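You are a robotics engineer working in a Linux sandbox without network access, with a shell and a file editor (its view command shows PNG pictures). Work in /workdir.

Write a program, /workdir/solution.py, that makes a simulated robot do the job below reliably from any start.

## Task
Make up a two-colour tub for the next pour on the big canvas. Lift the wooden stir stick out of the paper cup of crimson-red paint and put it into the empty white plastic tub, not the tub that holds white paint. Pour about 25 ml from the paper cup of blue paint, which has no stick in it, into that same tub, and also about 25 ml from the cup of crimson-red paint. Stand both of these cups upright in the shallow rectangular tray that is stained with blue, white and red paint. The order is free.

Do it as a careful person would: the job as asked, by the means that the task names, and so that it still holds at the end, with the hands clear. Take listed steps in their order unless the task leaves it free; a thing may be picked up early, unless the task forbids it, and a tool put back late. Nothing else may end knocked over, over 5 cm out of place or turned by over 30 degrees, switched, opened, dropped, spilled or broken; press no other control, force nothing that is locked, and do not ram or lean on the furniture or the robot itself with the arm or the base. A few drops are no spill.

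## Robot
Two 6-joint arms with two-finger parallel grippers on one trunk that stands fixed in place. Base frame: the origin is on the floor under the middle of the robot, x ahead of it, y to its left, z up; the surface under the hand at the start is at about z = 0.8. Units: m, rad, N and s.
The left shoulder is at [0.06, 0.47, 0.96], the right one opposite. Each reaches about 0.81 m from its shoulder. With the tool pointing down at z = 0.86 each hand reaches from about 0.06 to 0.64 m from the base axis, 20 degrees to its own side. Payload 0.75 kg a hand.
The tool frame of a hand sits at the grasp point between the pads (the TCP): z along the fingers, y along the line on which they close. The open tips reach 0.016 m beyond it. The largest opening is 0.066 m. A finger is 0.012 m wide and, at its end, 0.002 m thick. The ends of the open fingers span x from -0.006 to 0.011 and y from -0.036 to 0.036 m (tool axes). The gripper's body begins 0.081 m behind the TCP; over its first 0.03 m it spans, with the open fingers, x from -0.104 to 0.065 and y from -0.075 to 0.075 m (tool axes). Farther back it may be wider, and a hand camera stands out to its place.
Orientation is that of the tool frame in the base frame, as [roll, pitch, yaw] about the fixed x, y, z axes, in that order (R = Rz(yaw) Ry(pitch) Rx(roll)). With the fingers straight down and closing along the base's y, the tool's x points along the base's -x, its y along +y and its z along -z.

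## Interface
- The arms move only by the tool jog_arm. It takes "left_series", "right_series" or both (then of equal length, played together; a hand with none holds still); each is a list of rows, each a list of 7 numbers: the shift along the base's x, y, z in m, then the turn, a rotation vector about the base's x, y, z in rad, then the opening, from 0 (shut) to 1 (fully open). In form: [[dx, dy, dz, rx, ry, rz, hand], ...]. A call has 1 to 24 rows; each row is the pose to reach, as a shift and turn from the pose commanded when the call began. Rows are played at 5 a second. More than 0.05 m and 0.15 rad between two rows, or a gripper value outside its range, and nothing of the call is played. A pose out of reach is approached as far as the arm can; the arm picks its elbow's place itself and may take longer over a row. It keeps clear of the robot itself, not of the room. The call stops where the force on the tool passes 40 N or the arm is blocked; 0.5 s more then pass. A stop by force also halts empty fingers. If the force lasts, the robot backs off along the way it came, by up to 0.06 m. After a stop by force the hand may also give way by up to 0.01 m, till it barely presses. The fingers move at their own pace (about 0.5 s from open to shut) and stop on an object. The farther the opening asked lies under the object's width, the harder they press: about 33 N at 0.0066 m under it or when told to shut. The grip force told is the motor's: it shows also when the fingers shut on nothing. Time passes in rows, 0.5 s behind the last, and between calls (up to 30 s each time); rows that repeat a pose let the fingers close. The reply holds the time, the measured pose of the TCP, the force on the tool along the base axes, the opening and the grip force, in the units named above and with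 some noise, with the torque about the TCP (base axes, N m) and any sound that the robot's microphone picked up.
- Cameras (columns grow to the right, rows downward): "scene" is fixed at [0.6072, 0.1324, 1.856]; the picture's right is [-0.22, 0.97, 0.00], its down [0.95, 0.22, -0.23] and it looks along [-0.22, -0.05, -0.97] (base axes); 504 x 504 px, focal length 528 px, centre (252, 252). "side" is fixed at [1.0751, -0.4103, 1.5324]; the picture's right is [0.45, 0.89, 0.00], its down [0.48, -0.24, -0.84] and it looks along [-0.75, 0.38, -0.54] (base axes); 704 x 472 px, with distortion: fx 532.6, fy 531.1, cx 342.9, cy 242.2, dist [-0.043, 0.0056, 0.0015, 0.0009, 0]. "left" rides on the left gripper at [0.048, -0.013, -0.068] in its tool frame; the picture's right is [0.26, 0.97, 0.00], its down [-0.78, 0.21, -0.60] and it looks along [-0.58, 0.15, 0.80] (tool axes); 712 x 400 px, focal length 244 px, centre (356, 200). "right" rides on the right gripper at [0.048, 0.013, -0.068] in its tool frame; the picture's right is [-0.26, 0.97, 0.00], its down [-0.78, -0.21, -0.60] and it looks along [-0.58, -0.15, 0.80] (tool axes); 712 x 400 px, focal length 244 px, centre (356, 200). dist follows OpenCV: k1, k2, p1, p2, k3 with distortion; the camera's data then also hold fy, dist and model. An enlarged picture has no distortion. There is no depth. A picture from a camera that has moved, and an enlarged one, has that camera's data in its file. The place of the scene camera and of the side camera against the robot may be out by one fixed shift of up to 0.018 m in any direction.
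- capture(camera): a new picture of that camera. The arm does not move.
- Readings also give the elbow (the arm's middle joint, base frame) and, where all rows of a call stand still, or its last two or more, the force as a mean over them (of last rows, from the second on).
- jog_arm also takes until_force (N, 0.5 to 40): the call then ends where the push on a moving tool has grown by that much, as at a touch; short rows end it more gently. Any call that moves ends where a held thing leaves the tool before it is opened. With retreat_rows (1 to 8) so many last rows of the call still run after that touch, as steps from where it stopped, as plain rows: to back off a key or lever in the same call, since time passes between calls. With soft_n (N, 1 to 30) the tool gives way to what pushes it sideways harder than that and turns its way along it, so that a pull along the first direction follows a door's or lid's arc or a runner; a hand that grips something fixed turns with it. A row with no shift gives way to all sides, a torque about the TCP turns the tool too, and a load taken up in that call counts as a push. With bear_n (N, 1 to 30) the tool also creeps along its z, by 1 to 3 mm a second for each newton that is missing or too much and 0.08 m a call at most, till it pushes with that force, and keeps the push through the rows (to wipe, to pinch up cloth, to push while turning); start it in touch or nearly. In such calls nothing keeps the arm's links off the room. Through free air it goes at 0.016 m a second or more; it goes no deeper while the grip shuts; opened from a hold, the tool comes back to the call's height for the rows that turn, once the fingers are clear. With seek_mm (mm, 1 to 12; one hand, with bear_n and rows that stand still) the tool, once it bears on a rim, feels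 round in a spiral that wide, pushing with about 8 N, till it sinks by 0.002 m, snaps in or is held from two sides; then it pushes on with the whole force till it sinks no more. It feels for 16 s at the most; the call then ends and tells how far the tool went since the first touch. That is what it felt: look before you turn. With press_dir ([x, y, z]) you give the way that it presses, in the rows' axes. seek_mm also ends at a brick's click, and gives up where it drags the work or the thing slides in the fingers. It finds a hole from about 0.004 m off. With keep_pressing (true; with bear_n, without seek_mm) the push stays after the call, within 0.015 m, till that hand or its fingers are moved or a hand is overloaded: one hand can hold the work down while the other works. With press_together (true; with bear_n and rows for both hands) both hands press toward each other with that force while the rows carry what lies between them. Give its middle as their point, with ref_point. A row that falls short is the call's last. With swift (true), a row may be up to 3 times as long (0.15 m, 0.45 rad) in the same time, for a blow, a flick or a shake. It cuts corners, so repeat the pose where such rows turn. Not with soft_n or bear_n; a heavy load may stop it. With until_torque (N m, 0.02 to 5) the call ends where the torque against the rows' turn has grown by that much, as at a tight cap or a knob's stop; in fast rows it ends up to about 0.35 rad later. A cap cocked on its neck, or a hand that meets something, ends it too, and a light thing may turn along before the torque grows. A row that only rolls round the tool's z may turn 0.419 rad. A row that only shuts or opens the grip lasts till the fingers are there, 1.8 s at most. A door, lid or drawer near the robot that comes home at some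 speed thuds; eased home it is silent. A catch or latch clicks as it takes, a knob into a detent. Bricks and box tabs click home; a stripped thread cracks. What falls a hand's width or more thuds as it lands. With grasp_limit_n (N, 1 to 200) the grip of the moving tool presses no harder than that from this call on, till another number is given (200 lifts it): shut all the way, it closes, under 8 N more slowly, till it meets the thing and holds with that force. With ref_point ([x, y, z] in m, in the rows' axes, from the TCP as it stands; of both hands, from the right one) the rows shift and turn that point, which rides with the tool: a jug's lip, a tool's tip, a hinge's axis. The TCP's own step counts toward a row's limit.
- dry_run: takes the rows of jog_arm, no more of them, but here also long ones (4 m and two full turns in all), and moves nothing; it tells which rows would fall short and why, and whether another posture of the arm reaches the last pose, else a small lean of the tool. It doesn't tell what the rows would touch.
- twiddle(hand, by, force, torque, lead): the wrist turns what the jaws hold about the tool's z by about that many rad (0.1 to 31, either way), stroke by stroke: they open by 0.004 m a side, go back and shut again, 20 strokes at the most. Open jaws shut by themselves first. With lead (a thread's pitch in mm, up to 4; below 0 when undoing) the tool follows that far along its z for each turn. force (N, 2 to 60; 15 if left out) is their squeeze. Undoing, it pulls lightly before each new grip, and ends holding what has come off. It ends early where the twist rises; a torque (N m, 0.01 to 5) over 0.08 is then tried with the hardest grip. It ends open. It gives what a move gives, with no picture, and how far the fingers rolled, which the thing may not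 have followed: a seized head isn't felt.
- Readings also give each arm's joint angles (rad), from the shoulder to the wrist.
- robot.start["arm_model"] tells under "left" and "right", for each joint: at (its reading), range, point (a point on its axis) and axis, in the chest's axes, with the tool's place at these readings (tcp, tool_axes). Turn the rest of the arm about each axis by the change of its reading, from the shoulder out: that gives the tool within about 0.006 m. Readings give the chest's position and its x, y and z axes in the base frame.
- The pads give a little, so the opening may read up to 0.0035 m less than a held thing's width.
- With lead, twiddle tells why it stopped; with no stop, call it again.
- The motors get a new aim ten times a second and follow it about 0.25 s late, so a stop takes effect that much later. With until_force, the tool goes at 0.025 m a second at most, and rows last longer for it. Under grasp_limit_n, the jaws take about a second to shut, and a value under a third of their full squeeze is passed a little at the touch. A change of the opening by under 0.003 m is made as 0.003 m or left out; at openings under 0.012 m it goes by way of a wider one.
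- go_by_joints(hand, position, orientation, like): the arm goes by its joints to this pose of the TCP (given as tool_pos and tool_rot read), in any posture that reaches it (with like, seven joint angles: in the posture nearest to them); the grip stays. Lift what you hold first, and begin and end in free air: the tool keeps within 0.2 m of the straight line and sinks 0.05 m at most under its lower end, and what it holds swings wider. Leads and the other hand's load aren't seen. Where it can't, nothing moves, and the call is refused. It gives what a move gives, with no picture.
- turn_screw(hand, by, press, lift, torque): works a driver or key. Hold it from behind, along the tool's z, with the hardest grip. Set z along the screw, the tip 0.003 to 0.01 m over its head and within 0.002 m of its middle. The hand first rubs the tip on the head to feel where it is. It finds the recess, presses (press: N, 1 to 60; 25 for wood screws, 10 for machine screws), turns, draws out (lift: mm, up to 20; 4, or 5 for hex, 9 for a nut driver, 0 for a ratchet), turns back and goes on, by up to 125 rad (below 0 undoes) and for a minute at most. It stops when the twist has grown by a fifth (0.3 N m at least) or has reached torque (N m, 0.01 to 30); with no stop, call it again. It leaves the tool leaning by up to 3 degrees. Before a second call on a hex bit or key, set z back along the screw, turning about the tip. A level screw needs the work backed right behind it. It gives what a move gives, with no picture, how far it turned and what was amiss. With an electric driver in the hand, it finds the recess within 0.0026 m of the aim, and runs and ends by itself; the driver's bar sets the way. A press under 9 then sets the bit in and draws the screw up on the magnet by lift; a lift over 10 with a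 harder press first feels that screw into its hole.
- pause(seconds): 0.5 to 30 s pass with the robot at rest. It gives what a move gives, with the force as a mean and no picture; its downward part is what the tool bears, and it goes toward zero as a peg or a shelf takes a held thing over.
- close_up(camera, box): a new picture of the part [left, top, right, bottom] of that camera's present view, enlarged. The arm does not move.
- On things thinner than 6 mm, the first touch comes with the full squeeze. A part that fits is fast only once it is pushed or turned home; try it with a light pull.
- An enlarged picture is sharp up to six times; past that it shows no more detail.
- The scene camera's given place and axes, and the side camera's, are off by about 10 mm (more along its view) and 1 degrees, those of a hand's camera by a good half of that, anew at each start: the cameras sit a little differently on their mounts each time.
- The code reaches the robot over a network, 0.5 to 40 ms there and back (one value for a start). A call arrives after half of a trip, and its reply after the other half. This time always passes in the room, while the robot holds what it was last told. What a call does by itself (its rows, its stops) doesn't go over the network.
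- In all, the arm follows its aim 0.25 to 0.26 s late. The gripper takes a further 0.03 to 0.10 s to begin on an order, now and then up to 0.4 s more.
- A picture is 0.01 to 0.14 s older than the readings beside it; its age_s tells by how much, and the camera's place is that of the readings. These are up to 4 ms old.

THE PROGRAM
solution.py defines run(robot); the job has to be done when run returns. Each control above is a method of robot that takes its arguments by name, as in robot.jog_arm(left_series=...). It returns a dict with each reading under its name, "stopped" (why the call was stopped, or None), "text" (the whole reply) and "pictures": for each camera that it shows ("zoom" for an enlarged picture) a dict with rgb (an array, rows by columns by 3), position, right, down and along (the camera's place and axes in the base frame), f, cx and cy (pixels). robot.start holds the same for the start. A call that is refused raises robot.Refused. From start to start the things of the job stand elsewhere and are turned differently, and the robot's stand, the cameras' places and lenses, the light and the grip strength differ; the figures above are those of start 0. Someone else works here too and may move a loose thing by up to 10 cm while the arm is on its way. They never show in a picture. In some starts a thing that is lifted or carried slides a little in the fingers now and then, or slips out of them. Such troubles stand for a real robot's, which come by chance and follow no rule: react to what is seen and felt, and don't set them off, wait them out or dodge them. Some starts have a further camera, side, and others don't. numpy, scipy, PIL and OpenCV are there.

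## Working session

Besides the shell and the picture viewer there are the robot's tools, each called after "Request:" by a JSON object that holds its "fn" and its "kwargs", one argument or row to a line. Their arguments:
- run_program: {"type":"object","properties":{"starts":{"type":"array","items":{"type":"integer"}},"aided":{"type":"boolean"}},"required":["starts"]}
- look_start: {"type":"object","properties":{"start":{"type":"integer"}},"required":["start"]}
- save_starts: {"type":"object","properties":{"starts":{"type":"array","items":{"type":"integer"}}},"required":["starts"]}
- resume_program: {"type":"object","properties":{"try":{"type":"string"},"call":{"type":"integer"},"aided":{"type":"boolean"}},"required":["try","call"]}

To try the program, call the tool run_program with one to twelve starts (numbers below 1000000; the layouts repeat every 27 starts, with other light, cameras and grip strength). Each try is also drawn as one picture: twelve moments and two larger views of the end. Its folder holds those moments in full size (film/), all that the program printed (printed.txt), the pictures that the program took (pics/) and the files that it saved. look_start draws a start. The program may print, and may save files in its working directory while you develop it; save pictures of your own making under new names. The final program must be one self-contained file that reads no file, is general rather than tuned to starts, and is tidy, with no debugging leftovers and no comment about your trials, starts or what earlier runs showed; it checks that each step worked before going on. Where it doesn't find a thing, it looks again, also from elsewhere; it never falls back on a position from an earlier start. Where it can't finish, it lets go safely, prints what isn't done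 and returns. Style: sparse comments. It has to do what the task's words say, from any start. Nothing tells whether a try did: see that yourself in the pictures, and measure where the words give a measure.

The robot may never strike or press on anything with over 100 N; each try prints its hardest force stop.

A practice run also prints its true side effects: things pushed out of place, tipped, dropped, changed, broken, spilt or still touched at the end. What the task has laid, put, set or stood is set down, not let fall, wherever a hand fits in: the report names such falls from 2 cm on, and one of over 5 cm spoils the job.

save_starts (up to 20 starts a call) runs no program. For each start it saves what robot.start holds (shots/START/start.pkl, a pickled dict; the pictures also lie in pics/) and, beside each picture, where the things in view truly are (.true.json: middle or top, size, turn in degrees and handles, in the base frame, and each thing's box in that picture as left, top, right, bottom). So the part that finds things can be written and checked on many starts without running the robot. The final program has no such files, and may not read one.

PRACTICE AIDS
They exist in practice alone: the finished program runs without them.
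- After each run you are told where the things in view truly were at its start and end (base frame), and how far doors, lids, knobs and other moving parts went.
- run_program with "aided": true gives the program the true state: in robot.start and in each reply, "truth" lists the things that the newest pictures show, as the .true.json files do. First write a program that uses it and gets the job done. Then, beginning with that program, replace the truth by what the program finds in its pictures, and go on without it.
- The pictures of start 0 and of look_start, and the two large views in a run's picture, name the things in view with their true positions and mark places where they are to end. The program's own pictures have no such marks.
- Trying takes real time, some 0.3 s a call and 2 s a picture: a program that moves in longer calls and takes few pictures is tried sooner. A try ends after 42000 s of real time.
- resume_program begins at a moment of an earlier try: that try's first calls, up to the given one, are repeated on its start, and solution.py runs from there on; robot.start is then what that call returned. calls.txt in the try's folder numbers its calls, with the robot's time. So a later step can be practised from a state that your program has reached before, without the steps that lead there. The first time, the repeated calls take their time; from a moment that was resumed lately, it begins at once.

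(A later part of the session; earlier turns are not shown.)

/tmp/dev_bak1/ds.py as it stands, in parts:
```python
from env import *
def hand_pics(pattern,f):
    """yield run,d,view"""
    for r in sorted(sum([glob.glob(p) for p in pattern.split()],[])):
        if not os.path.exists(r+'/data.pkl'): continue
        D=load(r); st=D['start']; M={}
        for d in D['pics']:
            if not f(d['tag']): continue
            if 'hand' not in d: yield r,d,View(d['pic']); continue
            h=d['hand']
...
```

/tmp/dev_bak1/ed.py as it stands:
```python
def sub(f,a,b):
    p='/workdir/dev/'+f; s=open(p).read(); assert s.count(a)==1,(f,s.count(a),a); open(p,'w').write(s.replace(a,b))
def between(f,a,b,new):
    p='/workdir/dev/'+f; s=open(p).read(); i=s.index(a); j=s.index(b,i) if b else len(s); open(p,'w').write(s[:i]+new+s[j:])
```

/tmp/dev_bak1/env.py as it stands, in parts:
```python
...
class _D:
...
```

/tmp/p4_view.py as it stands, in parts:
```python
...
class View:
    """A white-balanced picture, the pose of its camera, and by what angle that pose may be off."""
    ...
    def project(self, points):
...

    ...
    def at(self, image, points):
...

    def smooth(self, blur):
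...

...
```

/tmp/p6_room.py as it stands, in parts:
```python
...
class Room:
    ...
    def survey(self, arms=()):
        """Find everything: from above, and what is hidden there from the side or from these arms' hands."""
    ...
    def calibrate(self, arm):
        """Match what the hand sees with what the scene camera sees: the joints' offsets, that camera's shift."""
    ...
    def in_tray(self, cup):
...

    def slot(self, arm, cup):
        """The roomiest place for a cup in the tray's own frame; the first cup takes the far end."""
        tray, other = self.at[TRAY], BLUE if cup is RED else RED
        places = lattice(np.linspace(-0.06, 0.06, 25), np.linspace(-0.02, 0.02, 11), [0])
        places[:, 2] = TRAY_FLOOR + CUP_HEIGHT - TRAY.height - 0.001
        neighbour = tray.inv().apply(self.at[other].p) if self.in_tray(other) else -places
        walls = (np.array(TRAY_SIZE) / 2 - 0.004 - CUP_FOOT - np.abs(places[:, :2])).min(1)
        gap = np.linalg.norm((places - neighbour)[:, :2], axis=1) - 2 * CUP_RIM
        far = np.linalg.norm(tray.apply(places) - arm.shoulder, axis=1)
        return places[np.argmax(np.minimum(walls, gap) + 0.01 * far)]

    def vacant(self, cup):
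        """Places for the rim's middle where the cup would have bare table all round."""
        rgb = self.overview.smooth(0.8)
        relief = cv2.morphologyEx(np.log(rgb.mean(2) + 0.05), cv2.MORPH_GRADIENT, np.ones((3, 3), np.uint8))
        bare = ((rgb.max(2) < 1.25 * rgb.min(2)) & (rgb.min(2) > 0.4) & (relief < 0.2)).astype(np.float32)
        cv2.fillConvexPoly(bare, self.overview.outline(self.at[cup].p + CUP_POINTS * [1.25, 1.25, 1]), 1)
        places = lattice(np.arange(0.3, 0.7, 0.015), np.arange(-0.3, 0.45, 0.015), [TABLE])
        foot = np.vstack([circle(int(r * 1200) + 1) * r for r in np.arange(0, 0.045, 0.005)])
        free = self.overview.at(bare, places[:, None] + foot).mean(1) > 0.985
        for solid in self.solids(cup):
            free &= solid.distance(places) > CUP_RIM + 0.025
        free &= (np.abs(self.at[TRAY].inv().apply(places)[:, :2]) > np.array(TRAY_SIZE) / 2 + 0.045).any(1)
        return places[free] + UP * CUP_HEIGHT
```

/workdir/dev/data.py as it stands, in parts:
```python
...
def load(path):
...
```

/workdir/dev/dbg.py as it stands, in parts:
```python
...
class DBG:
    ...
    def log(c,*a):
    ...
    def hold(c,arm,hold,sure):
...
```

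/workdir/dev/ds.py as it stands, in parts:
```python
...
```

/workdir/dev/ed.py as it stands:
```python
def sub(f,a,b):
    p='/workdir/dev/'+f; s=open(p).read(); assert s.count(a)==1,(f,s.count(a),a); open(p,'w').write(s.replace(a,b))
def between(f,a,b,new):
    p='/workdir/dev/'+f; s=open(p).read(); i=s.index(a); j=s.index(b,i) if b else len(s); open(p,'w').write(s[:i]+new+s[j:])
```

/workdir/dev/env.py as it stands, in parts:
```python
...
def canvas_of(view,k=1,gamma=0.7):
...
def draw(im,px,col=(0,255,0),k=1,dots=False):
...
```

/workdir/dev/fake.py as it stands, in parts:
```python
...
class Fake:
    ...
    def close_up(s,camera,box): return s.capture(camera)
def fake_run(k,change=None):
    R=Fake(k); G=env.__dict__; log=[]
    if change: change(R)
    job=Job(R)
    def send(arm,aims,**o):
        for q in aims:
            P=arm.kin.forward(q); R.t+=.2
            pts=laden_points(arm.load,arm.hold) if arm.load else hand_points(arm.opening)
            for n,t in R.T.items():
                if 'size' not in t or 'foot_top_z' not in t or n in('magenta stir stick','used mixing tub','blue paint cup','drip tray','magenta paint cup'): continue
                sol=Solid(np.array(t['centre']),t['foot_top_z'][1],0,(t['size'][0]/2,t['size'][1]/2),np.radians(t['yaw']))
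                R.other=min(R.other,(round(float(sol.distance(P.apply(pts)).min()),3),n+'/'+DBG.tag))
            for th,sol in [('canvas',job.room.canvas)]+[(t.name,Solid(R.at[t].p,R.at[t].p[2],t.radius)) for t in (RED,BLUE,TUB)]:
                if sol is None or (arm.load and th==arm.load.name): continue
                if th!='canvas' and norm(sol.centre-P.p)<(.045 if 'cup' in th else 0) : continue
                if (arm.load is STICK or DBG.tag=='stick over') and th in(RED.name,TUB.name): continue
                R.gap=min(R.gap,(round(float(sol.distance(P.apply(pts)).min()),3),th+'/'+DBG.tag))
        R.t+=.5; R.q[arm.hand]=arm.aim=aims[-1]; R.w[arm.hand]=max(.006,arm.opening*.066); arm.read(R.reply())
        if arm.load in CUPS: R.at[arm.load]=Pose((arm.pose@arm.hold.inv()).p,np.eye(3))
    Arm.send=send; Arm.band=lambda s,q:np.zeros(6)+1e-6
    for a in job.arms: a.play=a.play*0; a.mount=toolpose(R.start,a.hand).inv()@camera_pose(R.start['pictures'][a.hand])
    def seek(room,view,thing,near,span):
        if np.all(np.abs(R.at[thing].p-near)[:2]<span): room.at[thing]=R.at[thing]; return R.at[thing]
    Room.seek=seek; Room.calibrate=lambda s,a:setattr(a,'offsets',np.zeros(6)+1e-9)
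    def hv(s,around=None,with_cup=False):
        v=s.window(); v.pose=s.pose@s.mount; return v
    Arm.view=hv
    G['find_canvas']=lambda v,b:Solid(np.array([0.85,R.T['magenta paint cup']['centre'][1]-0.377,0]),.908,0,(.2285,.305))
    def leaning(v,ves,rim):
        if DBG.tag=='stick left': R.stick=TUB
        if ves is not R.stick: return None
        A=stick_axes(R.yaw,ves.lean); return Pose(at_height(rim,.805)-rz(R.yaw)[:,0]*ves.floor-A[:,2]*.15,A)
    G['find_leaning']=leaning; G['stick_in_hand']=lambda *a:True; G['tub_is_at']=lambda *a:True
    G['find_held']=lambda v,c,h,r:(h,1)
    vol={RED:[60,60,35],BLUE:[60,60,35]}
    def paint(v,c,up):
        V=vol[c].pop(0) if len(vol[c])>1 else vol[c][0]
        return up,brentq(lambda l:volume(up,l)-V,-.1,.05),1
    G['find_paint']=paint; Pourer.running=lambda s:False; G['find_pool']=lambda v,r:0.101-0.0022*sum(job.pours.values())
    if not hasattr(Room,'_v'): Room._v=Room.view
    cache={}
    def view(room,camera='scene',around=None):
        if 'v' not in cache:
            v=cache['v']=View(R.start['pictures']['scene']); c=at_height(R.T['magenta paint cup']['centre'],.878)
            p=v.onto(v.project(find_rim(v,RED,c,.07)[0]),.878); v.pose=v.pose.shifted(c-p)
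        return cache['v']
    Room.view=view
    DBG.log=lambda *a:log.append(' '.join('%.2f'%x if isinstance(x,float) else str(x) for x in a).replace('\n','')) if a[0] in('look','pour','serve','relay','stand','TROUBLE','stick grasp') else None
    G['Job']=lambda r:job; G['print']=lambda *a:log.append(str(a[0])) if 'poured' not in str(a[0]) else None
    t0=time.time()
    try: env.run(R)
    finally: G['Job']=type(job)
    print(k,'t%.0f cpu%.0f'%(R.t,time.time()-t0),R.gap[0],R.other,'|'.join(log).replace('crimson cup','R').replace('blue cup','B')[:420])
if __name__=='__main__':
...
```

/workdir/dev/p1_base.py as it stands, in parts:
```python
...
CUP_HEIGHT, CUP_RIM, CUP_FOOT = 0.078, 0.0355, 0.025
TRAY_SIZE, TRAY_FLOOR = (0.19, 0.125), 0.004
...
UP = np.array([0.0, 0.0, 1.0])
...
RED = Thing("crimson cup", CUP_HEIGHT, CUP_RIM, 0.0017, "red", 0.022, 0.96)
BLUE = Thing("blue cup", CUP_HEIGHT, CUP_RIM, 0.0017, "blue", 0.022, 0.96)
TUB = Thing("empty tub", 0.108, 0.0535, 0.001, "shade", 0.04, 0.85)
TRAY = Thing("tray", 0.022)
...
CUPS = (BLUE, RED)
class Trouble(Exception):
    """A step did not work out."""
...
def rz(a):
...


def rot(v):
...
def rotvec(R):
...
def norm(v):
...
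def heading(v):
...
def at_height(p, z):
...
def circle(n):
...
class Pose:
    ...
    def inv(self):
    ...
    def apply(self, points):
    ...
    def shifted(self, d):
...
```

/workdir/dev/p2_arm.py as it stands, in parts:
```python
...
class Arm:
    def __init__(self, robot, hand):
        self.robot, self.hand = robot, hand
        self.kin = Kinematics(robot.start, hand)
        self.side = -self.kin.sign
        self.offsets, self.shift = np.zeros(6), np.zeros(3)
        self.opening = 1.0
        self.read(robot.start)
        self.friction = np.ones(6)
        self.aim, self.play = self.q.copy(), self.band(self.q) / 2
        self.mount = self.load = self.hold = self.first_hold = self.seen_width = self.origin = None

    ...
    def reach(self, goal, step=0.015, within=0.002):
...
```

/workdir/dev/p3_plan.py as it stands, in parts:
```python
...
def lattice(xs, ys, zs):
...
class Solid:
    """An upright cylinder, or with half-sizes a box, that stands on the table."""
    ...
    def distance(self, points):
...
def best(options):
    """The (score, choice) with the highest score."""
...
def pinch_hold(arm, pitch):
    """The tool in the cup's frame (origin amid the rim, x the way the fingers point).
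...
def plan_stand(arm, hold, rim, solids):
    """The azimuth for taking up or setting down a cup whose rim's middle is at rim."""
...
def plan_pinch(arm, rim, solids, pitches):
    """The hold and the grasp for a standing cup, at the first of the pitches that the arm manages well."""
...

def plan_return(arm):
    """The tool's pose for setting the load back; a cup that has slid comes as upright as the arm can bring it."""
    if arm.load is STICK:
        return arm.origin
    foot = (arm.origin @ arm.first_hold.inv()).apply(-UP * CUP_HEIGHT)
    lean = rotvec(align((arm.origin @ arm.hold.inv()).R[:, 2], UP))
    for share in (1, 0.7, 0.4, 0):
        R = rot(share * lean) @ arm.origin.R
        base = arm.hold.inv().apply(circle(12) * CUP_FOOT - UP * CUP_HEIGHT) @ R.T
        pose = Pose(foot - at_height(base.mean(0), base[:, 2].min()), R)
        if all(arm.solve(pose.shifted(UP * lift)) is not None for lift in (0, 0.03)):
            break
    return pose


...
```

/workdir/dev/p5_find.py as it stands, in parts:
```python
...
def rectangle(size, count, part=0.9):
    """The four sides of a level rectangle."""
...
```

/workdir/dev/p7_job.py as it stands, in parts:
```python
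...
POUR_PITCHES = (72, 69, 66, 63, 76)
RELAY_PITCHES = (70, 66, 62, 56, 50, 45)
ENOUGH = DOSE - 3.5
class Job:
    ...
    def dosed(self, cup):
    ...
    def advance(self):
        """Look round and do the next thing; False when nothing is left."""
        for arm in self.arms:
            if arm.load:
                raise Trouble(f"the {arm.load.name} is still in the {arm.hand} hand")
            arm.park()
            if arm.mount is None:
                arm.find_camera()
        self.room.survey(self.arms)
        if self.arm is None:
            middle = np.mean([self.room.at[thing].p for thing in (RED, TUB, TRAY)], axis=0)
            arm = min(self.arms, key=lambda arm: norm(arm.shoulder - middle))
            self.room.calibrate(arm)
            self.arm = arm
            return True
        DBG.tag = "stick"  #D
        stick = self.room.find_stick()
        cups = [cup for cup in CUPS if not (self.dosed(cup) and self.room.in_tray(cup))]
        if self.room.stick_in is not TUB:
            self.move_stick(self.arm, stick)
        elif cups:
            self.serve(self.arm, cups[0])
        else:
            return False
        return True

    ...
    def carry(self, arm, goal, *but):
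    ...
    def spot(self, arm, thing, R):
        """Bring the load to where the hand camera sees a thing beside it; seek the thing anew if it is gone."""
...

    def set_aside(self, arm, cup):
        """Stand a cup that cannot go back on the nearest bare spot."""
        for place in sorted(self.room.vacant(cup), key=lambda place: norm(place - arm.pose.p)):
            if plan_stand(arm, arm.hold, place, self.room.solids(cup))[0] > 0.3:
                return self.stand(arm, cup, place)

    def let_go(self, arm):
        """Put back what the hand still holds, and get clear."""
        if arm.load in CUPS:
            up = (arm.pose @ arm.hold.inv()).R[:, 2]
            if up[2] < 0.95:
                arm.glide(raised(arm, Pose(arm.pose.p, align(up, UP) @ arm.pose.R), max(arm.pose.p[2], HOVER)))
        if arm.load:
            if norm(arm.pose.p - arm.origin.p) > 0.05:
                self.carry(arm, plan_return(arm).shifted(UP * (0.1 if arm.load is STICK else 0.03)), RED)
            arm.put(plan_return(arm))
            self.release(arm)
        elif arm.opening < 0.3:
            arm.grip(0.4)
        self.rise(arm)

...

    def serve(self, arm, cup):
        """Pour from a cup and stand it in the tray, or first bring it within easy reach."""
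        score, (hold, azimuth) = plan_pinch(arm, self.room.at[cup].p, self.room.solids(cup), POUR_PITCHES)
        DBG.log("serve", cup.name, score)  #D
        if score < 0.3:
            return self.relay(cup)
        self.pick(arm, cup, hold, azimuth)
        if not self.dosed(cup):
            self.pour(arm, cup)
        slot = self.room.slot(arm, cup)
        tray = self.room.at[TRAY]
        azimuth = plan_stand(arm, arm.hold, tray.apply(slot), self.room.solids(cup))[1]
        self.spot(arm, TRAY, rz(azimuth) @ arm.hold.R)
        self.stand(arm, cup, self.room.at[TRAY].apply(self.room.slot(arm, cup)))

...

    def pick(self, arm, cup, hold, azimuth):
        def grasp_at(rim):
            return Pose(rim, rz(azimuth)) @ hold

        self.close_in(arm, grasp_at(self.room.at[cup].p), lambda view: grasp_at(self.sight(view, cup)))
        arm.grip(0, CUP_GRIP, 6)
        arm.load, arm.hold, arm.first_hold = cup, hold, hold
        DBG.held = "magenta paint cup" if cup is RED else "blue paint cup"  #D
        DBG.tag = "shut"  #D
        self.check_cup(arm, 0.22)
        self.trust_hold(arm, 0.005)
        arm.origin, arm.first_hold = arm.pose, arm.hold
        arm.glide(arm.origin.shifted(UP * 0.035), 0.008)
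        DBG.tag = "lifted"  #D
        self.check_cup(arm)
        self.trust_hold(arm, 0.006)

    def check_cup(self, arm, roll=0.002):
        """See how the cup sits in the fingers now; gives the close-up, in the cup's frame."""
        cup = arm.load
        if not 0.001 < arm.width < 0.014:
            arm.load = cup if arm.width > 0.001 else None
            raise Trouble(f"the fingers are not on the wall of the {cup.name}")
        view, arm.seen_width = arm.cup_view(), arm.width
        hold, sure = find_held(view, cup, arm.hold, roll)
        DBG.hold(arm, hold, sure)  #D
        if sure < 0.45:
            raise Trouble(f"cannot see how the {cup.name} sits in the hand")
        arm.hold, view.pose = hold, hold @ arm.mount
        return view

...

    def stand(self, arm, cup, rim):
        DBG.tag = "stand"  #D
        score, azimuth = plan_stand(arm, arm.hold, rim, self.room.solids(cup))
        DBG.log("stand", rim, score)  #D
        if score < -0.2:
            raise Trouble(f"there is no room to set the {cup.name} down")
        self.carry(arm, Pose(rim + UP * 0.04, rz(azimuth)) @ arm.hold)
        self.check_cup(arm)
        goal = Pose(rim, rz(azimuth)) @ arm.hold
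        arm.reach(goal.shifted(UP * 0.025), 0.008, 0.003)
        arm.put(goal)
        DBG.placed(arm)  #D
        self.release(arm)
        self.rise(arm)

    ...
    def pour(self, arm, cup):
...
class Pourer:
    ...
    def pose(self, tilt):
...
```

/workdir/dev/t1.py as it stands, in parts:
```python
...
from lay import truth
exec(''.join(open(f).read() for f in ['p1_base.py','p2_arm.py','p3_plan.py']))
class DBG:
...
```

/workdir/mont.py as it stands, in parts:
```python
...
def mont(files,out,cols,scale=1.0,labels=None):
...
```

View /workdir/runs/028_start134/film.png

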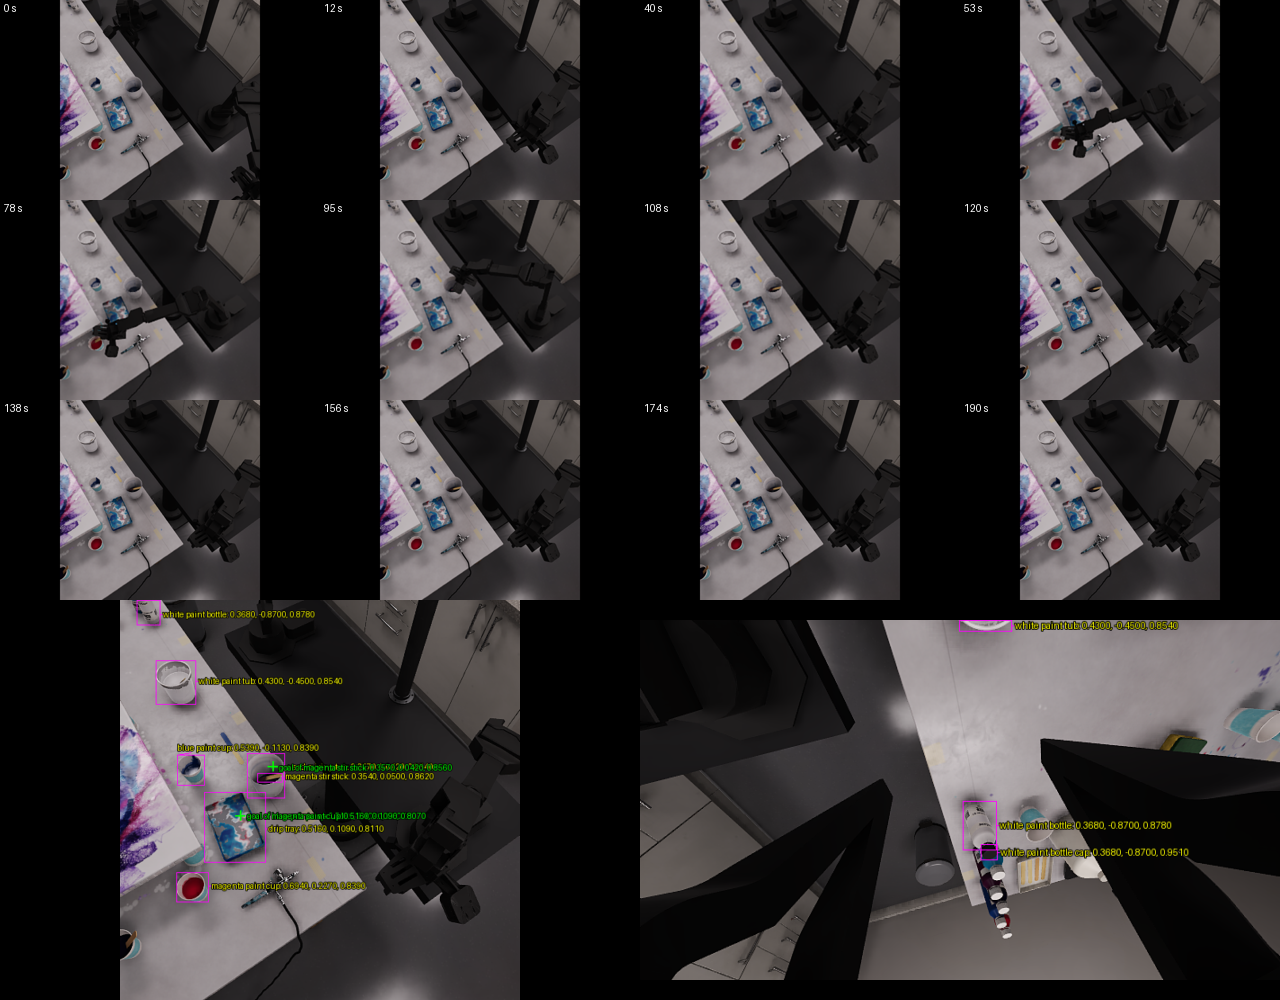

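```bash
cd /workdir/dev; cat > a.py <<'E'
from ed import *
sub('fake.py','def fake_run(k,change=None):\n    R=Fake(k); G=env.__dict__; log=[]\n','''def fake_run(k,seed=0,move=False,change=None):
    R=Fake(k); G=env.__dict__; log=[]; rnd=np.random.default_rng(seed*100+k); N=lambda *s:rnd.normal(size=len(s))*s*(seed>0)
    S=np.clip(N(.014,.014,0),-.026,.026)
    if move:
        th=[BLUE,RED,TUB,TRAY][rnd.integers(4)]
        for _ in range(200):
            p=R.at[th].p+rz(rnd.uniform(0,7))[:,0]*rnd.uniform(.04,.1)
            can=Solid(np.array([0.85,R.T['magenta paint cup']['centre'][1]-0.377,0]),2,0,(.2285,.305))
            sol=lambda t,p:Solid(p,2,t.radius,(.095,.0625) if t is TRAY else (0,0),heading(R.at[t].R[:,0]))
            pts=Pose(p,R.at[th].R).apply(rectangle(TRAY_SIZE,12,1).reshape(-1,3) if th is TRAY else circle(24)*th.radius)
            if pts[:,0].min()>.28 and min(o.distance(pts).min() for o in [can]+[sol(t,R.at[t].p) for t in R.at if t is not th])>.01:
                R.at[th]=Pose(p,R.at[th].R); log.append('moved %s %s'%(th.name,p[:2])); break
    R.at={t:P.shifted(S) for t,P in R.at.items()}
''')
sub('fake.py',"Room.calibrate=lambda s,a:setattr(a,'offsets',np.zeros(6)+1e-9)","Room.calibrate=lambda s,a:(setattr(a,'offsets',np.radians(N(.6,.15,.15,2,1.2,2))+1e-9),setattr(a,'shift',S+N(.006,.006,0)))")
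sub('fake.py',"sol=Solid(np.array(t['centre']),","sol=Solid(np.array(t['centre'])+S,")
sub('fake.py',"G['find_canvas']=lambda v,b:Solid(np.array([0.85,R.T['magenta paint cup']['centre'][1]-0.377,0]),","G['find_canvas']=lambda v,b:Solid(np.array([0.85,R.T['magenta paint cup']['centre'][1]-0.377,0])+S+N(.005,.005,0),")
sub('fake.py',"    G['find_held']=lambda v,c,h,r:(h,1)\n","""    def held(v,c,h,r):
        first=r>.1; Rr=rot(np.radians(N(3.5,3,0) if first else N(0,1.8,0)))
        return Pose(h.p+(N(.001,.001,.002) if first else N(.0005,.0002,.0008)),Rr@h.R),1
    G['find_held']=held
""")
sub('fake.py',"v.pose=v.pose.shifted(c-p)","v.pose=v.pose.shifted(c-p+S)")
sub('fake.py',"        if arm.load in CUPS: R.at[arm.load]=Pose((arm.pose@arm.hold.inv()).p,np.eye(3))","        if arm.load in CUPS: R.at[arm.load]=Pose(at_height((arm.pose@arm.hold.inv()).p,.878),np.eye(3))")
between('fake.py',"    print(k,'t%.0f",None,'''    if seed==0: print(k,'t%.0f cpu%.0f'%(R.t,time.time()-t0),R.gap[0],R.other,'|'.join(log).replace('crimson cup','R').replace('blue cup','B')[:420])
    else:
        tr=[l for l in log if l.startswith('TROUBLE')]
        print(k,seed,'t%.0f cpu%.0f'%(R.t,time.time()-t0),log[-1][:8],'relays',sum(l.startswith('relay') for l in log),'gap',R.gap,R.other,log[0] if move else '',len(tr),sorted(set(t[8:] for t in tr)),flush=True)
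    return log
if __name__=='__main__':
    for seed in eval(sys.argv[2]) if len(sys.argv)>2 else [0]:
        for k in eval(sys.argv[1]): fake_run(k,seed,len(sys.argv)>3)
''')
E
python a.py; cd ..; export OMP_NUM_THREADS=1; (python dev/fake.py "range(27)" "[1,2]" > /tmp/f1.txt 2>&1 &  python dev/fake.py "range(27)" "[3,4]" > /tmp/f2.txt 2>&1; wait); cat /tmp/f1.txt /tmp/f2.txt | grep -v " 0 \[\]" | cut -c1-250; cat /tmp/f1.txt /tmp/f2.txt | wc -l
```

```text
14 1 t378 cpu6 Done. relays 0 gap (0.01, 'blue cup/near') (0.053, 'airbrush/spot empty tub')  1 ['the crimson cup does not sit well in the fingers']
5 3 t460 cpu10 Done. relays 3 gap (-0.005, 'crimson cup/stand') (-0.0, 'airbrush/shut')  1 ['the crimson cup does not sit well in the fingers']
26 3 t413 cpu8 Done. relays 2 gap (-0.013, 'blue cup/near') (0.085, 'blue stir stick/stand')  1 ['the crimson cup does not sit well in the fingers']
108
```

```bash
cd /workdir; cat /tmp/f1.txt /tmp/f2.txt | awk '{print $9,$0}' | sed 's/^(//' | sort -n | head -12 | cut -c1-170;  cat /tmp/f1.txt /tmp/f2.txt | sed 's/.*) (\(.*\)) .*/\1/' | sort -n | head -12; cd dev; cat > a.py <<'E'
from ds import *
D=load('../runs/028_start134'); 
class R: start=D['start']
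job=Job(R); room=job.room
pics=[d for d in D['pics'] if 'hand' not in d and not d['zoom']]
room.view=lambda *a,**k:View(pics[-1]['pic'])
room.survey(); room.stick_in=TUB
print(room.canvas)
L,Rr=job.arms; job.arm=L
L.offsets=np.radians([-1,0,0,2.5,-.8,2.7]); L.shift=np.array([.023,.022,0])
for sh in (0,.5,1):
    Rr.shift=L.shift*sh
    rim,solids=room.at[BLUE].p,room.solids(BLUE)
    print(sh,[round(plan_pinch(Rr,rim,solids,[p])[0],2) for p in RELAY_PITCHES],[round(plan_pinch(L,rim,solids,[p])[0],2) for p in RELAY_PITCHES])
    places=[*room.vacant(BLUE), room.at[TRAY].apply(room.slot(L, BLUE))]
    for place in places:
        if norm(place-L.shoulder)<.72 and .03<norm(place-rim)<.3:
            w=[plan_pinch(L,place,solids,[p])[0] for p in (72,66,56)]
            st=[plan_stand(Rr,pinch_hold(Rr,math.radians(p)),place,solids)[0] for p in (62,50,45)]
            if max(w)>0 and max(st)>0 and sh!=.5: print('  ',place*1000,np.array(w),np.array(st))
E
python a.py | head -70
```

```text
-0.021, 23 2 t384 cpu8 Done. relays 2 gap (-0.021, 'blue cup/stand') (0.02, 'blue stir stick/shut')  0 []
-0.017, 21 4 t417 cpu9 Done. relays 3 gap (-0.017, 'blue cup/near') (-0.002, 'upturned paper cup/near')  0 []
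-0.017, 3 1 t415 cpu9 Done. relays 2 gap (-0.017, 'crimson cup/near') (-0.001, 'airbrush/stand')  0 []
-0.016, 12 1 t356 cpu6 Done. relays 0 gap (-0.016, 'blue cup/near') (0.052, 'airbrush/spot empty tub')  0 []
-0.016, 8 4 t355 cpu6 Done. relays 0 gap (-0.016, 'blue cup/near') (0.031, 'upturned paper cup/stand')  0 []
-0.015, 16 4 t346 cpu5 Done. relays 0 gap (-0.015, 'blue cup/near') (0.053, 'airbrush/stand')  0 []
-0.015, 26 1 t389 cpu6 Done. relays 2 gap (-0.015, 'blue cup/near') (0.087, 'blue stir stick/near')  0 []
-0.015, 5 4 t449 cpu9 Done. relays 4 gap (-0.015, 'blue cup/stand') (-0.002, 'blue stir stick/stand')  0 []
-0.014, 18 2 t413 cpu9 Done. relays 3 gap (-0.014, 'blue cup/near') (-0.013, 'airbrush/stand')  0 []
-0.014, 20 3 t386 cpu10 Done. relays 2 gap (-0.014, 'crimson cup/stand') (0.045, 'airbrush/spot empty tub')  0 []
-0.014, 22 3 t356 cpu6 Done. relays 0 gap (-0.014, 'crimson cup/stand') (-0.004, 'upturned paper cup/near')  0 []
-0.014, 6 2 t391 cpu7 Done. relays 2 gap (-0.014, 'crimson cup/near') (0.085, 'blue stir stick/near')  0 []
-0.013, 'airbrush/stand'
-0.013, 'upturned paper cup/spot empty tub'
-0.004, 'upturned paper cup/near'
-0.003, 'blue stir stick/shut'
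-0.002, 'blue stir stick/shut'
-0.002, 'blue stir stick/stand'
-0.002, 'upturned paper cup/near'
-0.001, 'airbrush/stand'
-0.0, 'airbrush/shut'
0.002, 'blue stir stick/stand'
0.003, 'blue stir stick/shut'
0.003, 'upturned paper cup/shut'
Solid(centre=array([ 0.87, -0.13,  0.91]), top=np.float64(0.908), radius=0.0, half=(0.305, 0.2285), yaw=np.float64(1.5760774225937004))
0 [np.float64(0.84), np.float64(1.0), np.float64(1.0), np.float64(1.0), np.float64(0.99), np.float64(0.99)] [np.float64(-1.0), np.float64(-1.0), np.float64(-1.0), np.float64(-1.0), np.float64(-1.0), np.float64(-1.0)]
   [510. -60. 878.] [-1.   -1.    0.06] [1.   0.99 0.99]
   [540. -30. 878.] [-1.   -1.    0.29] [0.88 0.99 0.99]
0.5 [np.float64(1.0), np.float64(1.0), np.float64(1.0), np.float64(0.99), np.float64(0.99), np.float64(0.99)] [np.float64(-1.0), np.float64(-1.0), np.float64(-1.0), np.float64(-1.0), np.float64(-1.0), np.float64(-1.0)]
1 [np.float64(1.0), np.float64(1.0), np.float64(1.0), np.float64(0.99), np.float64(0.99), np.float64(0.98)] [np.float64(-1.0), np.float64(-1.0), np.float64(-1.0), np.float64(-1.0), np.float64(-1.0), np.float64(-1.0)]
   [510. -60. 878.] [-1.   -1.    0.06] [1.   0.98 0.98]
   [540. -30. 878.] [-1.   -1.    0.29] [1.   0.99 0.99]
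   [544.01  86.18 881.  ] [0.84 0.94 0.97] [-1.    0.35  0.54]
```

```bash
cd /workdir/dev; cat > a.py <<'E'
from ds import *
ims=[]
for r in sorted(glob.glob('../runs/028_*')):
    D=load(r)
    class R: start=D['start']
    job=Job(R); room=job.room
    pics=[d for d in D['pics'] if 'hand' not in d and not d['zoom']]
    room.view=lambda *a,**k:View(pics[2]['pic'])
    room.survey(); room.stick_in=TUB
    v=room.overview; P=room.vacant(BLUE)
    rgb = v.smooth(0.8)
    relief = cv2.morphologyEx(np.log(rgb.mean(2) + 0.05), cv2.MORPH_GRADIENT, np.ones((3, 3), np.uint8))
    im=canvas_of(v,2)
    for m,c in ((rgb.max(2) >= 1.25 * rgb.min(2),(255,0,255)),(rgb.min(2) <= 0.4,(255,128,0)),(relief >= 0.2,(0,0,255))):
        m=cv2.resize(m.astype(np.uint8),None,fx=2,fy=2,interpolation=0)>0; im[m]=(im[m]*0.5+np.array(c)*.5)
    draw(im,v.project(P-UP*CUP_HEIGHT),k=2,dots=True)
    c=v.project(np.array([.48,.08,.8]))*2; x,y=int(c[0]),int(c[1])
    ims.append(cv2.getRectSubPix(im,(560,560),(x,y))); print(r,len(P))
mont(ims,'m1.png',3,1)
E
python a.py
```

```text
../runs/028_start111 298
../runs/028_start113 297
../runs/028_start127 335
../runs/028_start134 326
../runs/028_start149 328
../runs/028_start160 322
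```

View /workdir/dev/m1.png

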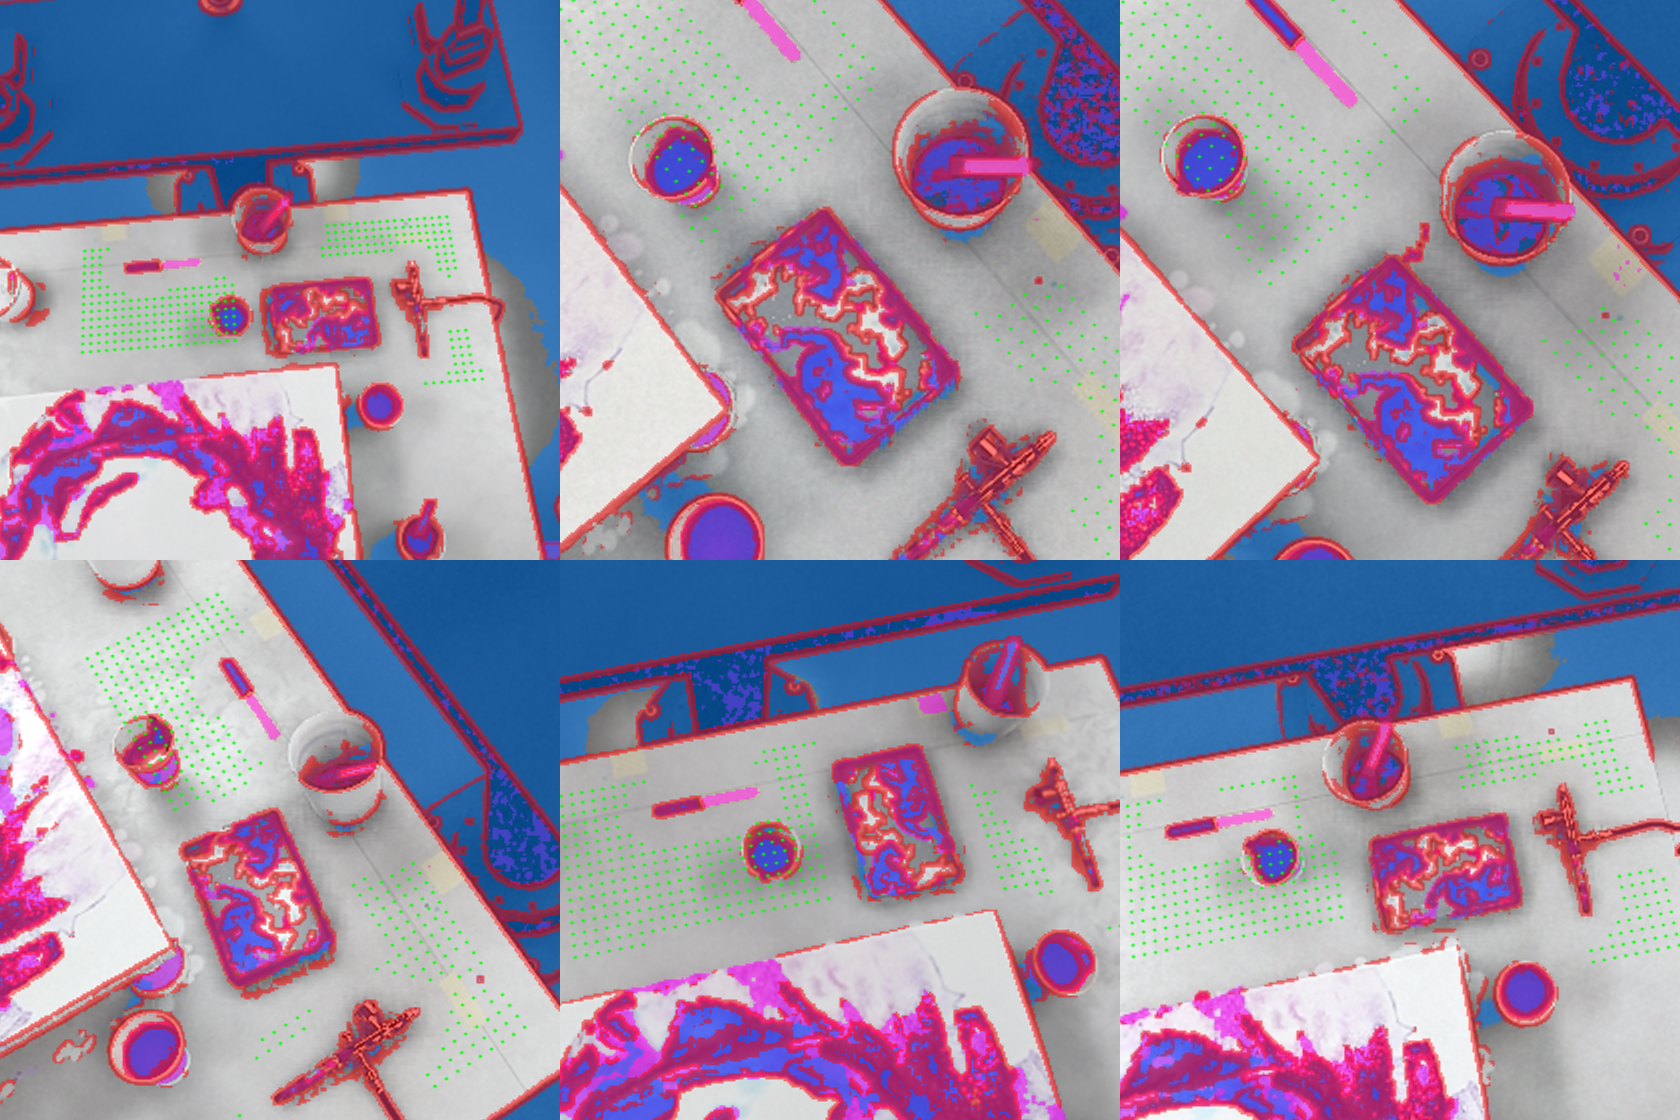

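```bash
cd /workdir/dev; cat > a.py <<'E'
from ed import *
between('p6_room.py','    def slot(self','    def vacant(self','''    def slots(self, arm, cup):
        """(worth, place) for a cup in the tray, the roomiest first; the first cup takes the end far from the arm."""
        tray, other = self.at[TRAY], BLUE if cup is RED else RED
        places = lattice(np.linspace(-0.06, 0.06, 21), np.linspace(-0.02, 0.02, 5), [0])
        places[:, 2] = TRAY_FLOOR + CUP_HEIGHT - TRAY.height - 0.001
        neighbour = tray.inv().apply(self.at[other].p) if self.in_tray(other) else np.sign(places) * [-0.052, 0, 0]
        walls = np.array(TRAY_SIZE) / 2 - 0.004 - CUP_FOOT - np.abs(places[:, :2])
        gap = np.linalg.norm((places - neighbour)[:, :2], axis=1) - 2 * CUP_RIM
        spare = np.minimum(walls.min(1), gap)
        far = places[:, 0] * tray.inv().apply(arm.shoulder)[0] < 0
        worth = 0.4 + spare + 0.1 * walls[:, 1] + 0.012 * far
        return [(worth[i], tray.apply(places[i])) for i in np.argsort(-worth) if spare[i] > 0.003]

''')
sub('p3_plan.py','''def plan_return(arm):''','''def plan_place(arm, hold, places, solids):
    """Of the (worth, place) pairs, the first where a cup so held can be set down, and the azimuth for it."""
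    for worth, place in places:
        score, azimuth = plan_stand(arm, hold, place, solids)
        if score > 0.3:
            return min(worth, score), (place, azimuth)
    return -1.0, None


def plan_return(arm):''')
between('p7_job.py','    def set_aside(self','    def let_go(self','''    def set_aside(self, arm, cup):
        """Stand a cup that cannot go back on the nearest bare spot."""
        places = sorted(self.room.vacant(cup), key=lambda place: norm(place - arm.pose.p))
        self.stand(arm, cup, [(1, place) for place in places])

''')
between('p7_job.py','    def serve(self','    def pick(self','''    def serve(self, cup):
        """Pour from a cup and stand it in the tray, or first bring it within easy reach."""
        room, arm = self.room, self.arm
        if self.dosed(cup):
            arm = self.take_for(cup, room.slots(arm, cup))
        else:
            score, (hold, azimuth) = plan_pinch(arm, room.at[cup].p, room.solids(cup), POUR_PITCHES)
            DBG.log("serve", cup.name, score)  #D
            if score < 0.3:
                return self.relay(cup)
            self.pick(arm, cup, hold, azimuth)
            self.pour(arm, cup)
        _, azimuth = self.choose_place(arm, cup, room.slots(arm, cup))
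        self.spot(arm, TRAY, rz(azimuth) @ arm.hold.R)
        self.stand(arm, cup, room.slots(arm, cup))

    def relay(self, cup):
        """Set a cup down where the pouring arm can take it with steep fingers, or failing that, nearer."""
        room, pouring = self.room, self.arm
        rim, solids = room.at[cup].p, room.solids(cup)
        places = []
        for place in [*room.vacant(cup), *(slot for worth, slot in room.slots(pouring, cup) if worth > 0.415)]:
            distance = norm(place - pouring.shoulder)
            if distance < 0.74 and 0.03 < norm(place - rim) < 0.35:
                worth = min(plan_pinch(pouring, place, solids, POUR_PITCHES[:1])[0], 0.6)
                if worth < 0.3 and distance < norm(rim - pouring.shoulder) - 0.03:
                    worth = min(plan_pinch(pouring, place, solids, RELAY_PITCHES[3:4])[0], 0.2) - 0.15
                if worth > 0:
                    places.append((worth - 0.5 * norm(place - rim), place))
        places.sort(key=lambda option: -option[0])
        self.stand(self.take_for(cup, places), cup, places)

    def take_for(self, cup, places):
        """Pick up a cup with the arm and the hold that best get it to one of the places; gives that arm."""
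        rim, solids = self.room.at[cup].p, self.room.solids(cup)
        options = []
        for arm in self.arms:
            for pitch in RELAY_PITCHES:
                ease, (hold, azimuth) = plan_pinch(arm, rim, solids, [pitch])
                worth, place = plan_place(arm, hold, places if ease > 0.1 else (), solids)
                if place:
                    options.append((min(ease, worth, 0.4) + 0.01 * pitch, (arm, hold, azimuth)))
        if not options:
            raise Trouble(f"the {cup.name} is out of reach")
        arm, hold, azimuth = best(options)[1]
        DBG.log("relay", arm.hand, best(options)[0], np.degrees(math.asin(-hold.R[2, 2])))  #D
        if not arm.offsets.any():
            self.room.calibrate(arm)
            return self.take_for(cup, places)
        self.pick(arm, cup, hold, azimuth)
        return arm

''')
between('p7_job.py','    def stand(self','        self.carry(arm, Pose(rim + UP * 0.04','''    def choose_place(self, arm, cup, places):
        score, choice = plan_place(arm, arm.hold, places, self.room.solids(cup))
        if not choice:
            raise Trouble(f"there is no room to set the {cup.name} down")
        DBG.log("stand", choice[0], score)  #D
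        return choice

    def stand(self, arm, cup, places):
        DBG.tag = "stand"  #D
        rim, azimuth = self.choose_place(arm, cup, places)
''')
sub('p7_job.py','self.serve(self.arm, cups[0])','self.serve(cups[0])')
sub('p7_job.py','''            self.arm = arm
            return True
''','''            self.arm = arm
            for other in self.arms:
                other.shift = arm.shift
            return True
''')
sub('p7_job.py','''        score, choice = plan_place(arm, arm.hold, places, self.room.solids(cup))
''','''        _, choice = plan_place(arm, arm.hold, places, self.room.solids(cup))
''')
sub('p7_job.py','DBG.log("stand", choice[0], score)','DBG.log("stand", choice[0], _)')
sub('fake.py',"if th!='canvas' and norm(sol.centre-P.p)<(.045 if 'cup' in th else 0) : continue","if th!='canvas' and norm(sol.centre-P.p)<(.055 if 'cup' in th else 0) : continue")
E
python a.py; cd ..; export OMP_NUM_THREADS=1; (python dev/fake.py "range(27)" "[1,2]" > /tmp/f1.txt 2>&1 &  python dev/fake.py "range(27)" "[3,4]" m > /tmp/f2.txt 2>&1; wait); cat /tmp/f1.txt /tmp/f2.txt | grep -v " 0 \[\]" | cut -c1-250; cat /tmp/f1.txt /tmp/f2.txt | wc -l;  cat /tmp/f1.txt /tmp/f2.txt | awk '{print $9,$0}' | sed 's/^(//' | sort -n | head -8 | cut -c1-170; cat /tmp/f1.txt /tmp/f2.txt | awk '{print $7}' | sort | uniq -c
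```

```text
14 1 t378 cpu6 Done. relays 0 gap (0.011, 'canvas/shut') (0.053, 'airbrush/spot empty tub')  1 ['the crimson cup does not sit well in the fingers']
26 2 t417 cpu9 Done. relays 3 gap (-0.017, 'blue cup/stand') (0.07, 'blue stir stick/stick over')  1 ['there is no room to set the blue cup down']
1 3 t9 cpu0 Not done relays 0 gap (0.211, 'empty tub/stick') (0.311, 'blue stir stick/stick') moved crimson cup [0.78 0.22] 14 ['the stick cannot be reached']
12 3 t9 cpu1 Not done relays 0 gap (0.266, 'empty tub/stick') (0.246, 'white paint tub/stick') moved crimson cup [0.77 0.23] 14 ['the stick cannot be reached']
5 4 t442 cpu11 Done. relays 3 gap (-0.002, 'blue cup/stand') (0.009, 'blue stir stick/shut') moved empty tub [0.37 0.13] 1 ['the blue cup does not sit well in the fingers']
15 4 t9 cpu0 Not done relays 0 gap (0.228, 'empty tub/stick') (0.244, 'white paint tub/stick') moved crimson cup [0.77 0.24] 14 ['the stick cannot be reached']
17 4 t241 cpu25 Not done relays 2 gap (-0.01, 'blue cup/near') (0.027, 'blue stir stick/shut') moved crimson cup [0.77 0.28] 14 ['the crimson cup is out of reach']
108
-0.017, 26 2 t417 cpu9 Done. relays 3 gap (-0.017, 'blue cup/stand') (0.07, 'blue stir stick/stick over')  1 ['there is no room to set the blue cup down']
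-0.01, 8 1 t385 cpu8 Done. relays 1 gap (-0.01, 'blue cup/near') (0.017, 'upturned paper cup/shut')  0 []
-0.009, 3 1 t414 cpu11 Done. relays 2 gap (-0.009, 'blue cup/near') (-0.001, 'airbrush/stand')  0 []
-0.008, 13 1 t355 cpu5 Done. relays 0 gap (-0.008, 'crimson cup/near') (0.036, 'airbrush/spot empty tub')  0 []
-0.007, 19 3 t391 cpu8 Done. relays 2 gap (-0.007, 'crimson cup/near') (0.027, 'blue stir stick/shut') moved crimson cup [0.64 0.26] 0 []
-0.007, 2 2 t387 cpu8 Done. relays 2 gap (-0.007, 'crimson cup/near') (0.135, 'white stir stick/near')  0 []
-0.007, 21 4 t420 cpu10 Done. relays 3 gap (-0.007, 'crimson cup/near') (0.019, 'airbrush/near') moved crimson cup [0.73 0.25] 0 []
-0.007, 4 2 t410 cpu11 Done. relays 3 gap (-0.007, 'crimson cup/near') (0.007, 'upturned paper cup/near')  0 []
     34 0
     13 1
     34 2
     23 3
      4 relays
```

```bash
cd /workdir/dev; cat > a.py <<'E'
import fake
from fake import *
print('\n'.join(fake_run(26,2)))
print('\n'.join(fake_run(17,4,True)[:14]))
E
python a.py | cut -c1-120
```

```text
Traceback (most recent call last):
  File "/workdir/dev/a.py", line 3, in <module>
    print('\n'.join(fake_run(26,2)))
                    ~~~~~~~~^^^^^^
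  File "/workdir/dev/fake.py", line 22, in fake_run
    R=Fake(k); G=env.__dict__; log=[]; rnd=np.random.default_rng(seed*100+k); N=lambda *s:rnd.normal(size=len(s))*s*(seed>0)
  File "/workdir/dev/fake.py", line 10, in __init__
    s.at={RED:c('magenta paint cup',.878),BLUE:c('blue paint cup',.878),TUB:c('used mixing tub',.908),TRAY:c('drip tray',.822)}
              ~^^^^^^^^^^^^^^^^^^^^^^^^^^
  File "/workdir/dev/fake.py", line 9, in <lambda>
    c=lambda n,z:Pose(at_height(s.T[n]['centre'],z),rz(np.radians(s.T[n]['yaw'])) if 'tray' in n else np.eye(3))
                                ~~~^^^
KeyError: 'magenta paint cup'
```

```bash
cd /workdir; python dev/a.py | cut -c1-120; cat lay.py | head -12
```

```text
26 2 t417 cpu10 Done. relays 3 gap (-0.017, 'blue cup/stand') (0.07, 'blue stir stick/stick over')  1 ['there is no room
stick grasp 0.72 [1. 0. 0.]
serve blue cup -1.00
relay right 0.96 55.25
relay right 0.96 55.25
there is no room to set the blue cup down
TROUBLE there is no room to set the blue cup down
serve blue cup -1.00
relay right 0.96 55.25
stand [0.53 0.07 0.88] 0.45
serve blue cup 0.60
pour 0.71
stand [0.52 0.09 0.88] 0.44
stand [0.52 0.09 0.88] 0.44
serve crimson cup 0.43
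pour 0.87
stand [0.53 0.18 0.88] 0.42
stand [0.53 0.18 0.88] 0.42
Done.
17 4 t241 cpu20 Not done relays 2 gap (-0.01, 'blue cup/near') (0.027, 'blue stir stick/shut') moved crimson cup [0.77 0
moved crimson cup [0.77 0.28]
stick grasp 0.12 [ 0.97  0.   -0.26]
serve blue cup -1.00
relay right 0.99 68.64
relay right 0.99 68.64
stand [ 0.5  -0.03  0.88] 0.29
serve blue cup 0.33
pour 0.63
stand [0.53 0.09 0.88] 0.44
stand [0.53 0.09 0.88] 0.44
serve crimson cup -1.00
the crimson cup is out of reach
TROUBLE the crimson cup is out of reach
serve crimson cup -1.00
import json,glob,pickle
def truth(s):
    T={}
    for f in glob.glob(f'shots/{s}/pics/*.true.json'):
        for t in json.load(open(f))['things']: T[t['name']]=t
    return T
if __name__=='__main__':
  for s in range(40):
    T=truth(s)
    st=pickle.load(open(f'shots/{s}/start.pkl','rb'))
    f=lambda n:'%.3f %.3f'%tuple(T[n]['centre'][:2]) if n in T else '-'
    k=T['magenta stir stick']
```

```bash
cd /workdir/dev; cat > a.py <<'E'
from ed import *
sub('p3_plan.py','''def plan_return(arm):''','''def plan_stance(arm, places, solids):
    """The held cup's pose at one of the places: upright, or at the edge of reach leaning as it does in the hand."""
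    twist, foot = rotvec(arm.meant_hold.R @ arm.hold.R.T), -UP * CUP_HEIGHT
    for share in (0, 0.5, 1):
        R = rot(share * twist)
        lean = Pose(foot - R @ foot + UP * CUP_FOOT * share * norm(twist), R)
        _, choice = plan_place(arm, lean @ arm.hold, places, solids)
        if choice:
            DBG.log("stand", choice[0], _, share)  #D
            return Pose(choice[0], rz(choice[1])) @ lean
    raise Trouble(f"there is no room to set the {arm.load.name} down")


def plan_return(arm):''')
between('p7_job.py','    def choose_place(self','        arm.reach(goal.shifted(UP * 0.025)','''    def stand(self, arm, cup, places):
        DBG.tag = "stand"  #D
        stance = plan_stance(arm, places, self.room.solids(cup))
        self.carry(arm, stance.shifted(UP * 0.04) @ arm.hold)
        self.check_cup(arm)
        goal = stance @ arm.hold
''')
sub('p7_job.py','''        _, azimuth = self.choose_place(arm, cup, room.slots(arm, cup))
        self.spot(arm, TRAY, rz(azimuth) @ arm.hold.R)
''','''        stance = plan_stance(arm, room.slots(arm, cup), room.solids(cup))
        self.spot(arm, TRAY, rz(heading(stance.R[:, 0])) @ arm.hold.R)
''')
sub('p7_job.py','arm.load, arm.hold, arm.first_hold = cup, hold, hold','arm.load = cup\n        arm.hold = arm.first_hold = arm.meant_hold = hold')
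sub('p2_arm.py','self.mount = self.load = self.hold = self.first_hold = self.seen_width = self.origin = None','self.mount = self.load = self.seen_width = self.origin = None\n        self.hold = self.first_hold = self.meant_hold = None')
sub('p7_job.py','RELAY_PITCHES = (70, 66, 62, 56, 50, 45)','RELAY_PITCHES = (70, 66, 62, 56, 50, 45, 40)')
E
python a.py; cd ..; export OMP_NUM_THREADS=1; (python dev/fake.py "range(27)" "[2,5]" > /tmp/f1.txt 2>&1 &  python dev/fake.py "[5,26,24,19,1,21,25,6,17]" "range(6,12)" > /tmp/f2.txt 2>&1; wait); cat /tmp/f1.txt /tmp/f2.txt | grep -v " 0 \[\]" | cut -c1-250; cat /tmp/f1.txt /tmp/f2.txt | wc -l; cat /tmp/f1.txt /tmp/f2.txt | awk '{print $7}' | sort | uniq -c;  cat /tmp/f1.txt /tmp/f2.txt | grep -o "^[0-9]* [0-9]* \|(-[0-9.]*, '[^']*')" | paste -s | sed 's/\t\([0-9]\)/\n\1/g' | grep "(-" | grep -v "cup/near')$" | head -20
```

```text
26 8 t444 cpu12 Done. relays 3 gap (0.002, 'canvas/spot empty tub') (0.065, 'blue stir stick/stick over')  1 ['the tub is out of reach']
24 9 t446 cpu11 Done. relays 3 gap (0.008, 'blue cup/near') (0.003, 'blue stir stick/shut')  1 ['the tub is out of reach']
108
     22 0
      5 1
     44 2
     35 3
      2 4
1 2 	(-0.004, 'blue cup/stand')
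5 2 	(-0.0, 'blue cup/stand')
7 2 	(-0.004, 'crimson cup/stand')
12 2 	(-0.001, 'blue cup/stand')
18 2 	(-0.013, 'airbrush/stand')
26 2 	(-0.016, 'blue cup/stand')
1 5 	(-0.002, 'blue stir stick/stand')
23 5 	(-0.005, 'blue cup/stand')
25 5 	(-0.001, 'canvas/near')
19 6 	(-0.005, 'blue cup/stand')
6 6 	(-0.015, 'canvas/near')
19 7 	(-0.006, 'blue cup/stand')
21 7 	(-0.003, 'blue cup/stand')
25 8 	(-0.001, 'blue cup/stand')
26 9 	(-0.011, 'blue cup/stand')
6 9 	(-0.008, 'blue cup/stand')
17 9 	(-0.007, 'blue cup/near')	(-0.003, 'upturned paper cup/shut')
17 10 	(-0.005, 'blue cup/stand')
25 11 	(-0.002, 'blue cup/stand')
```

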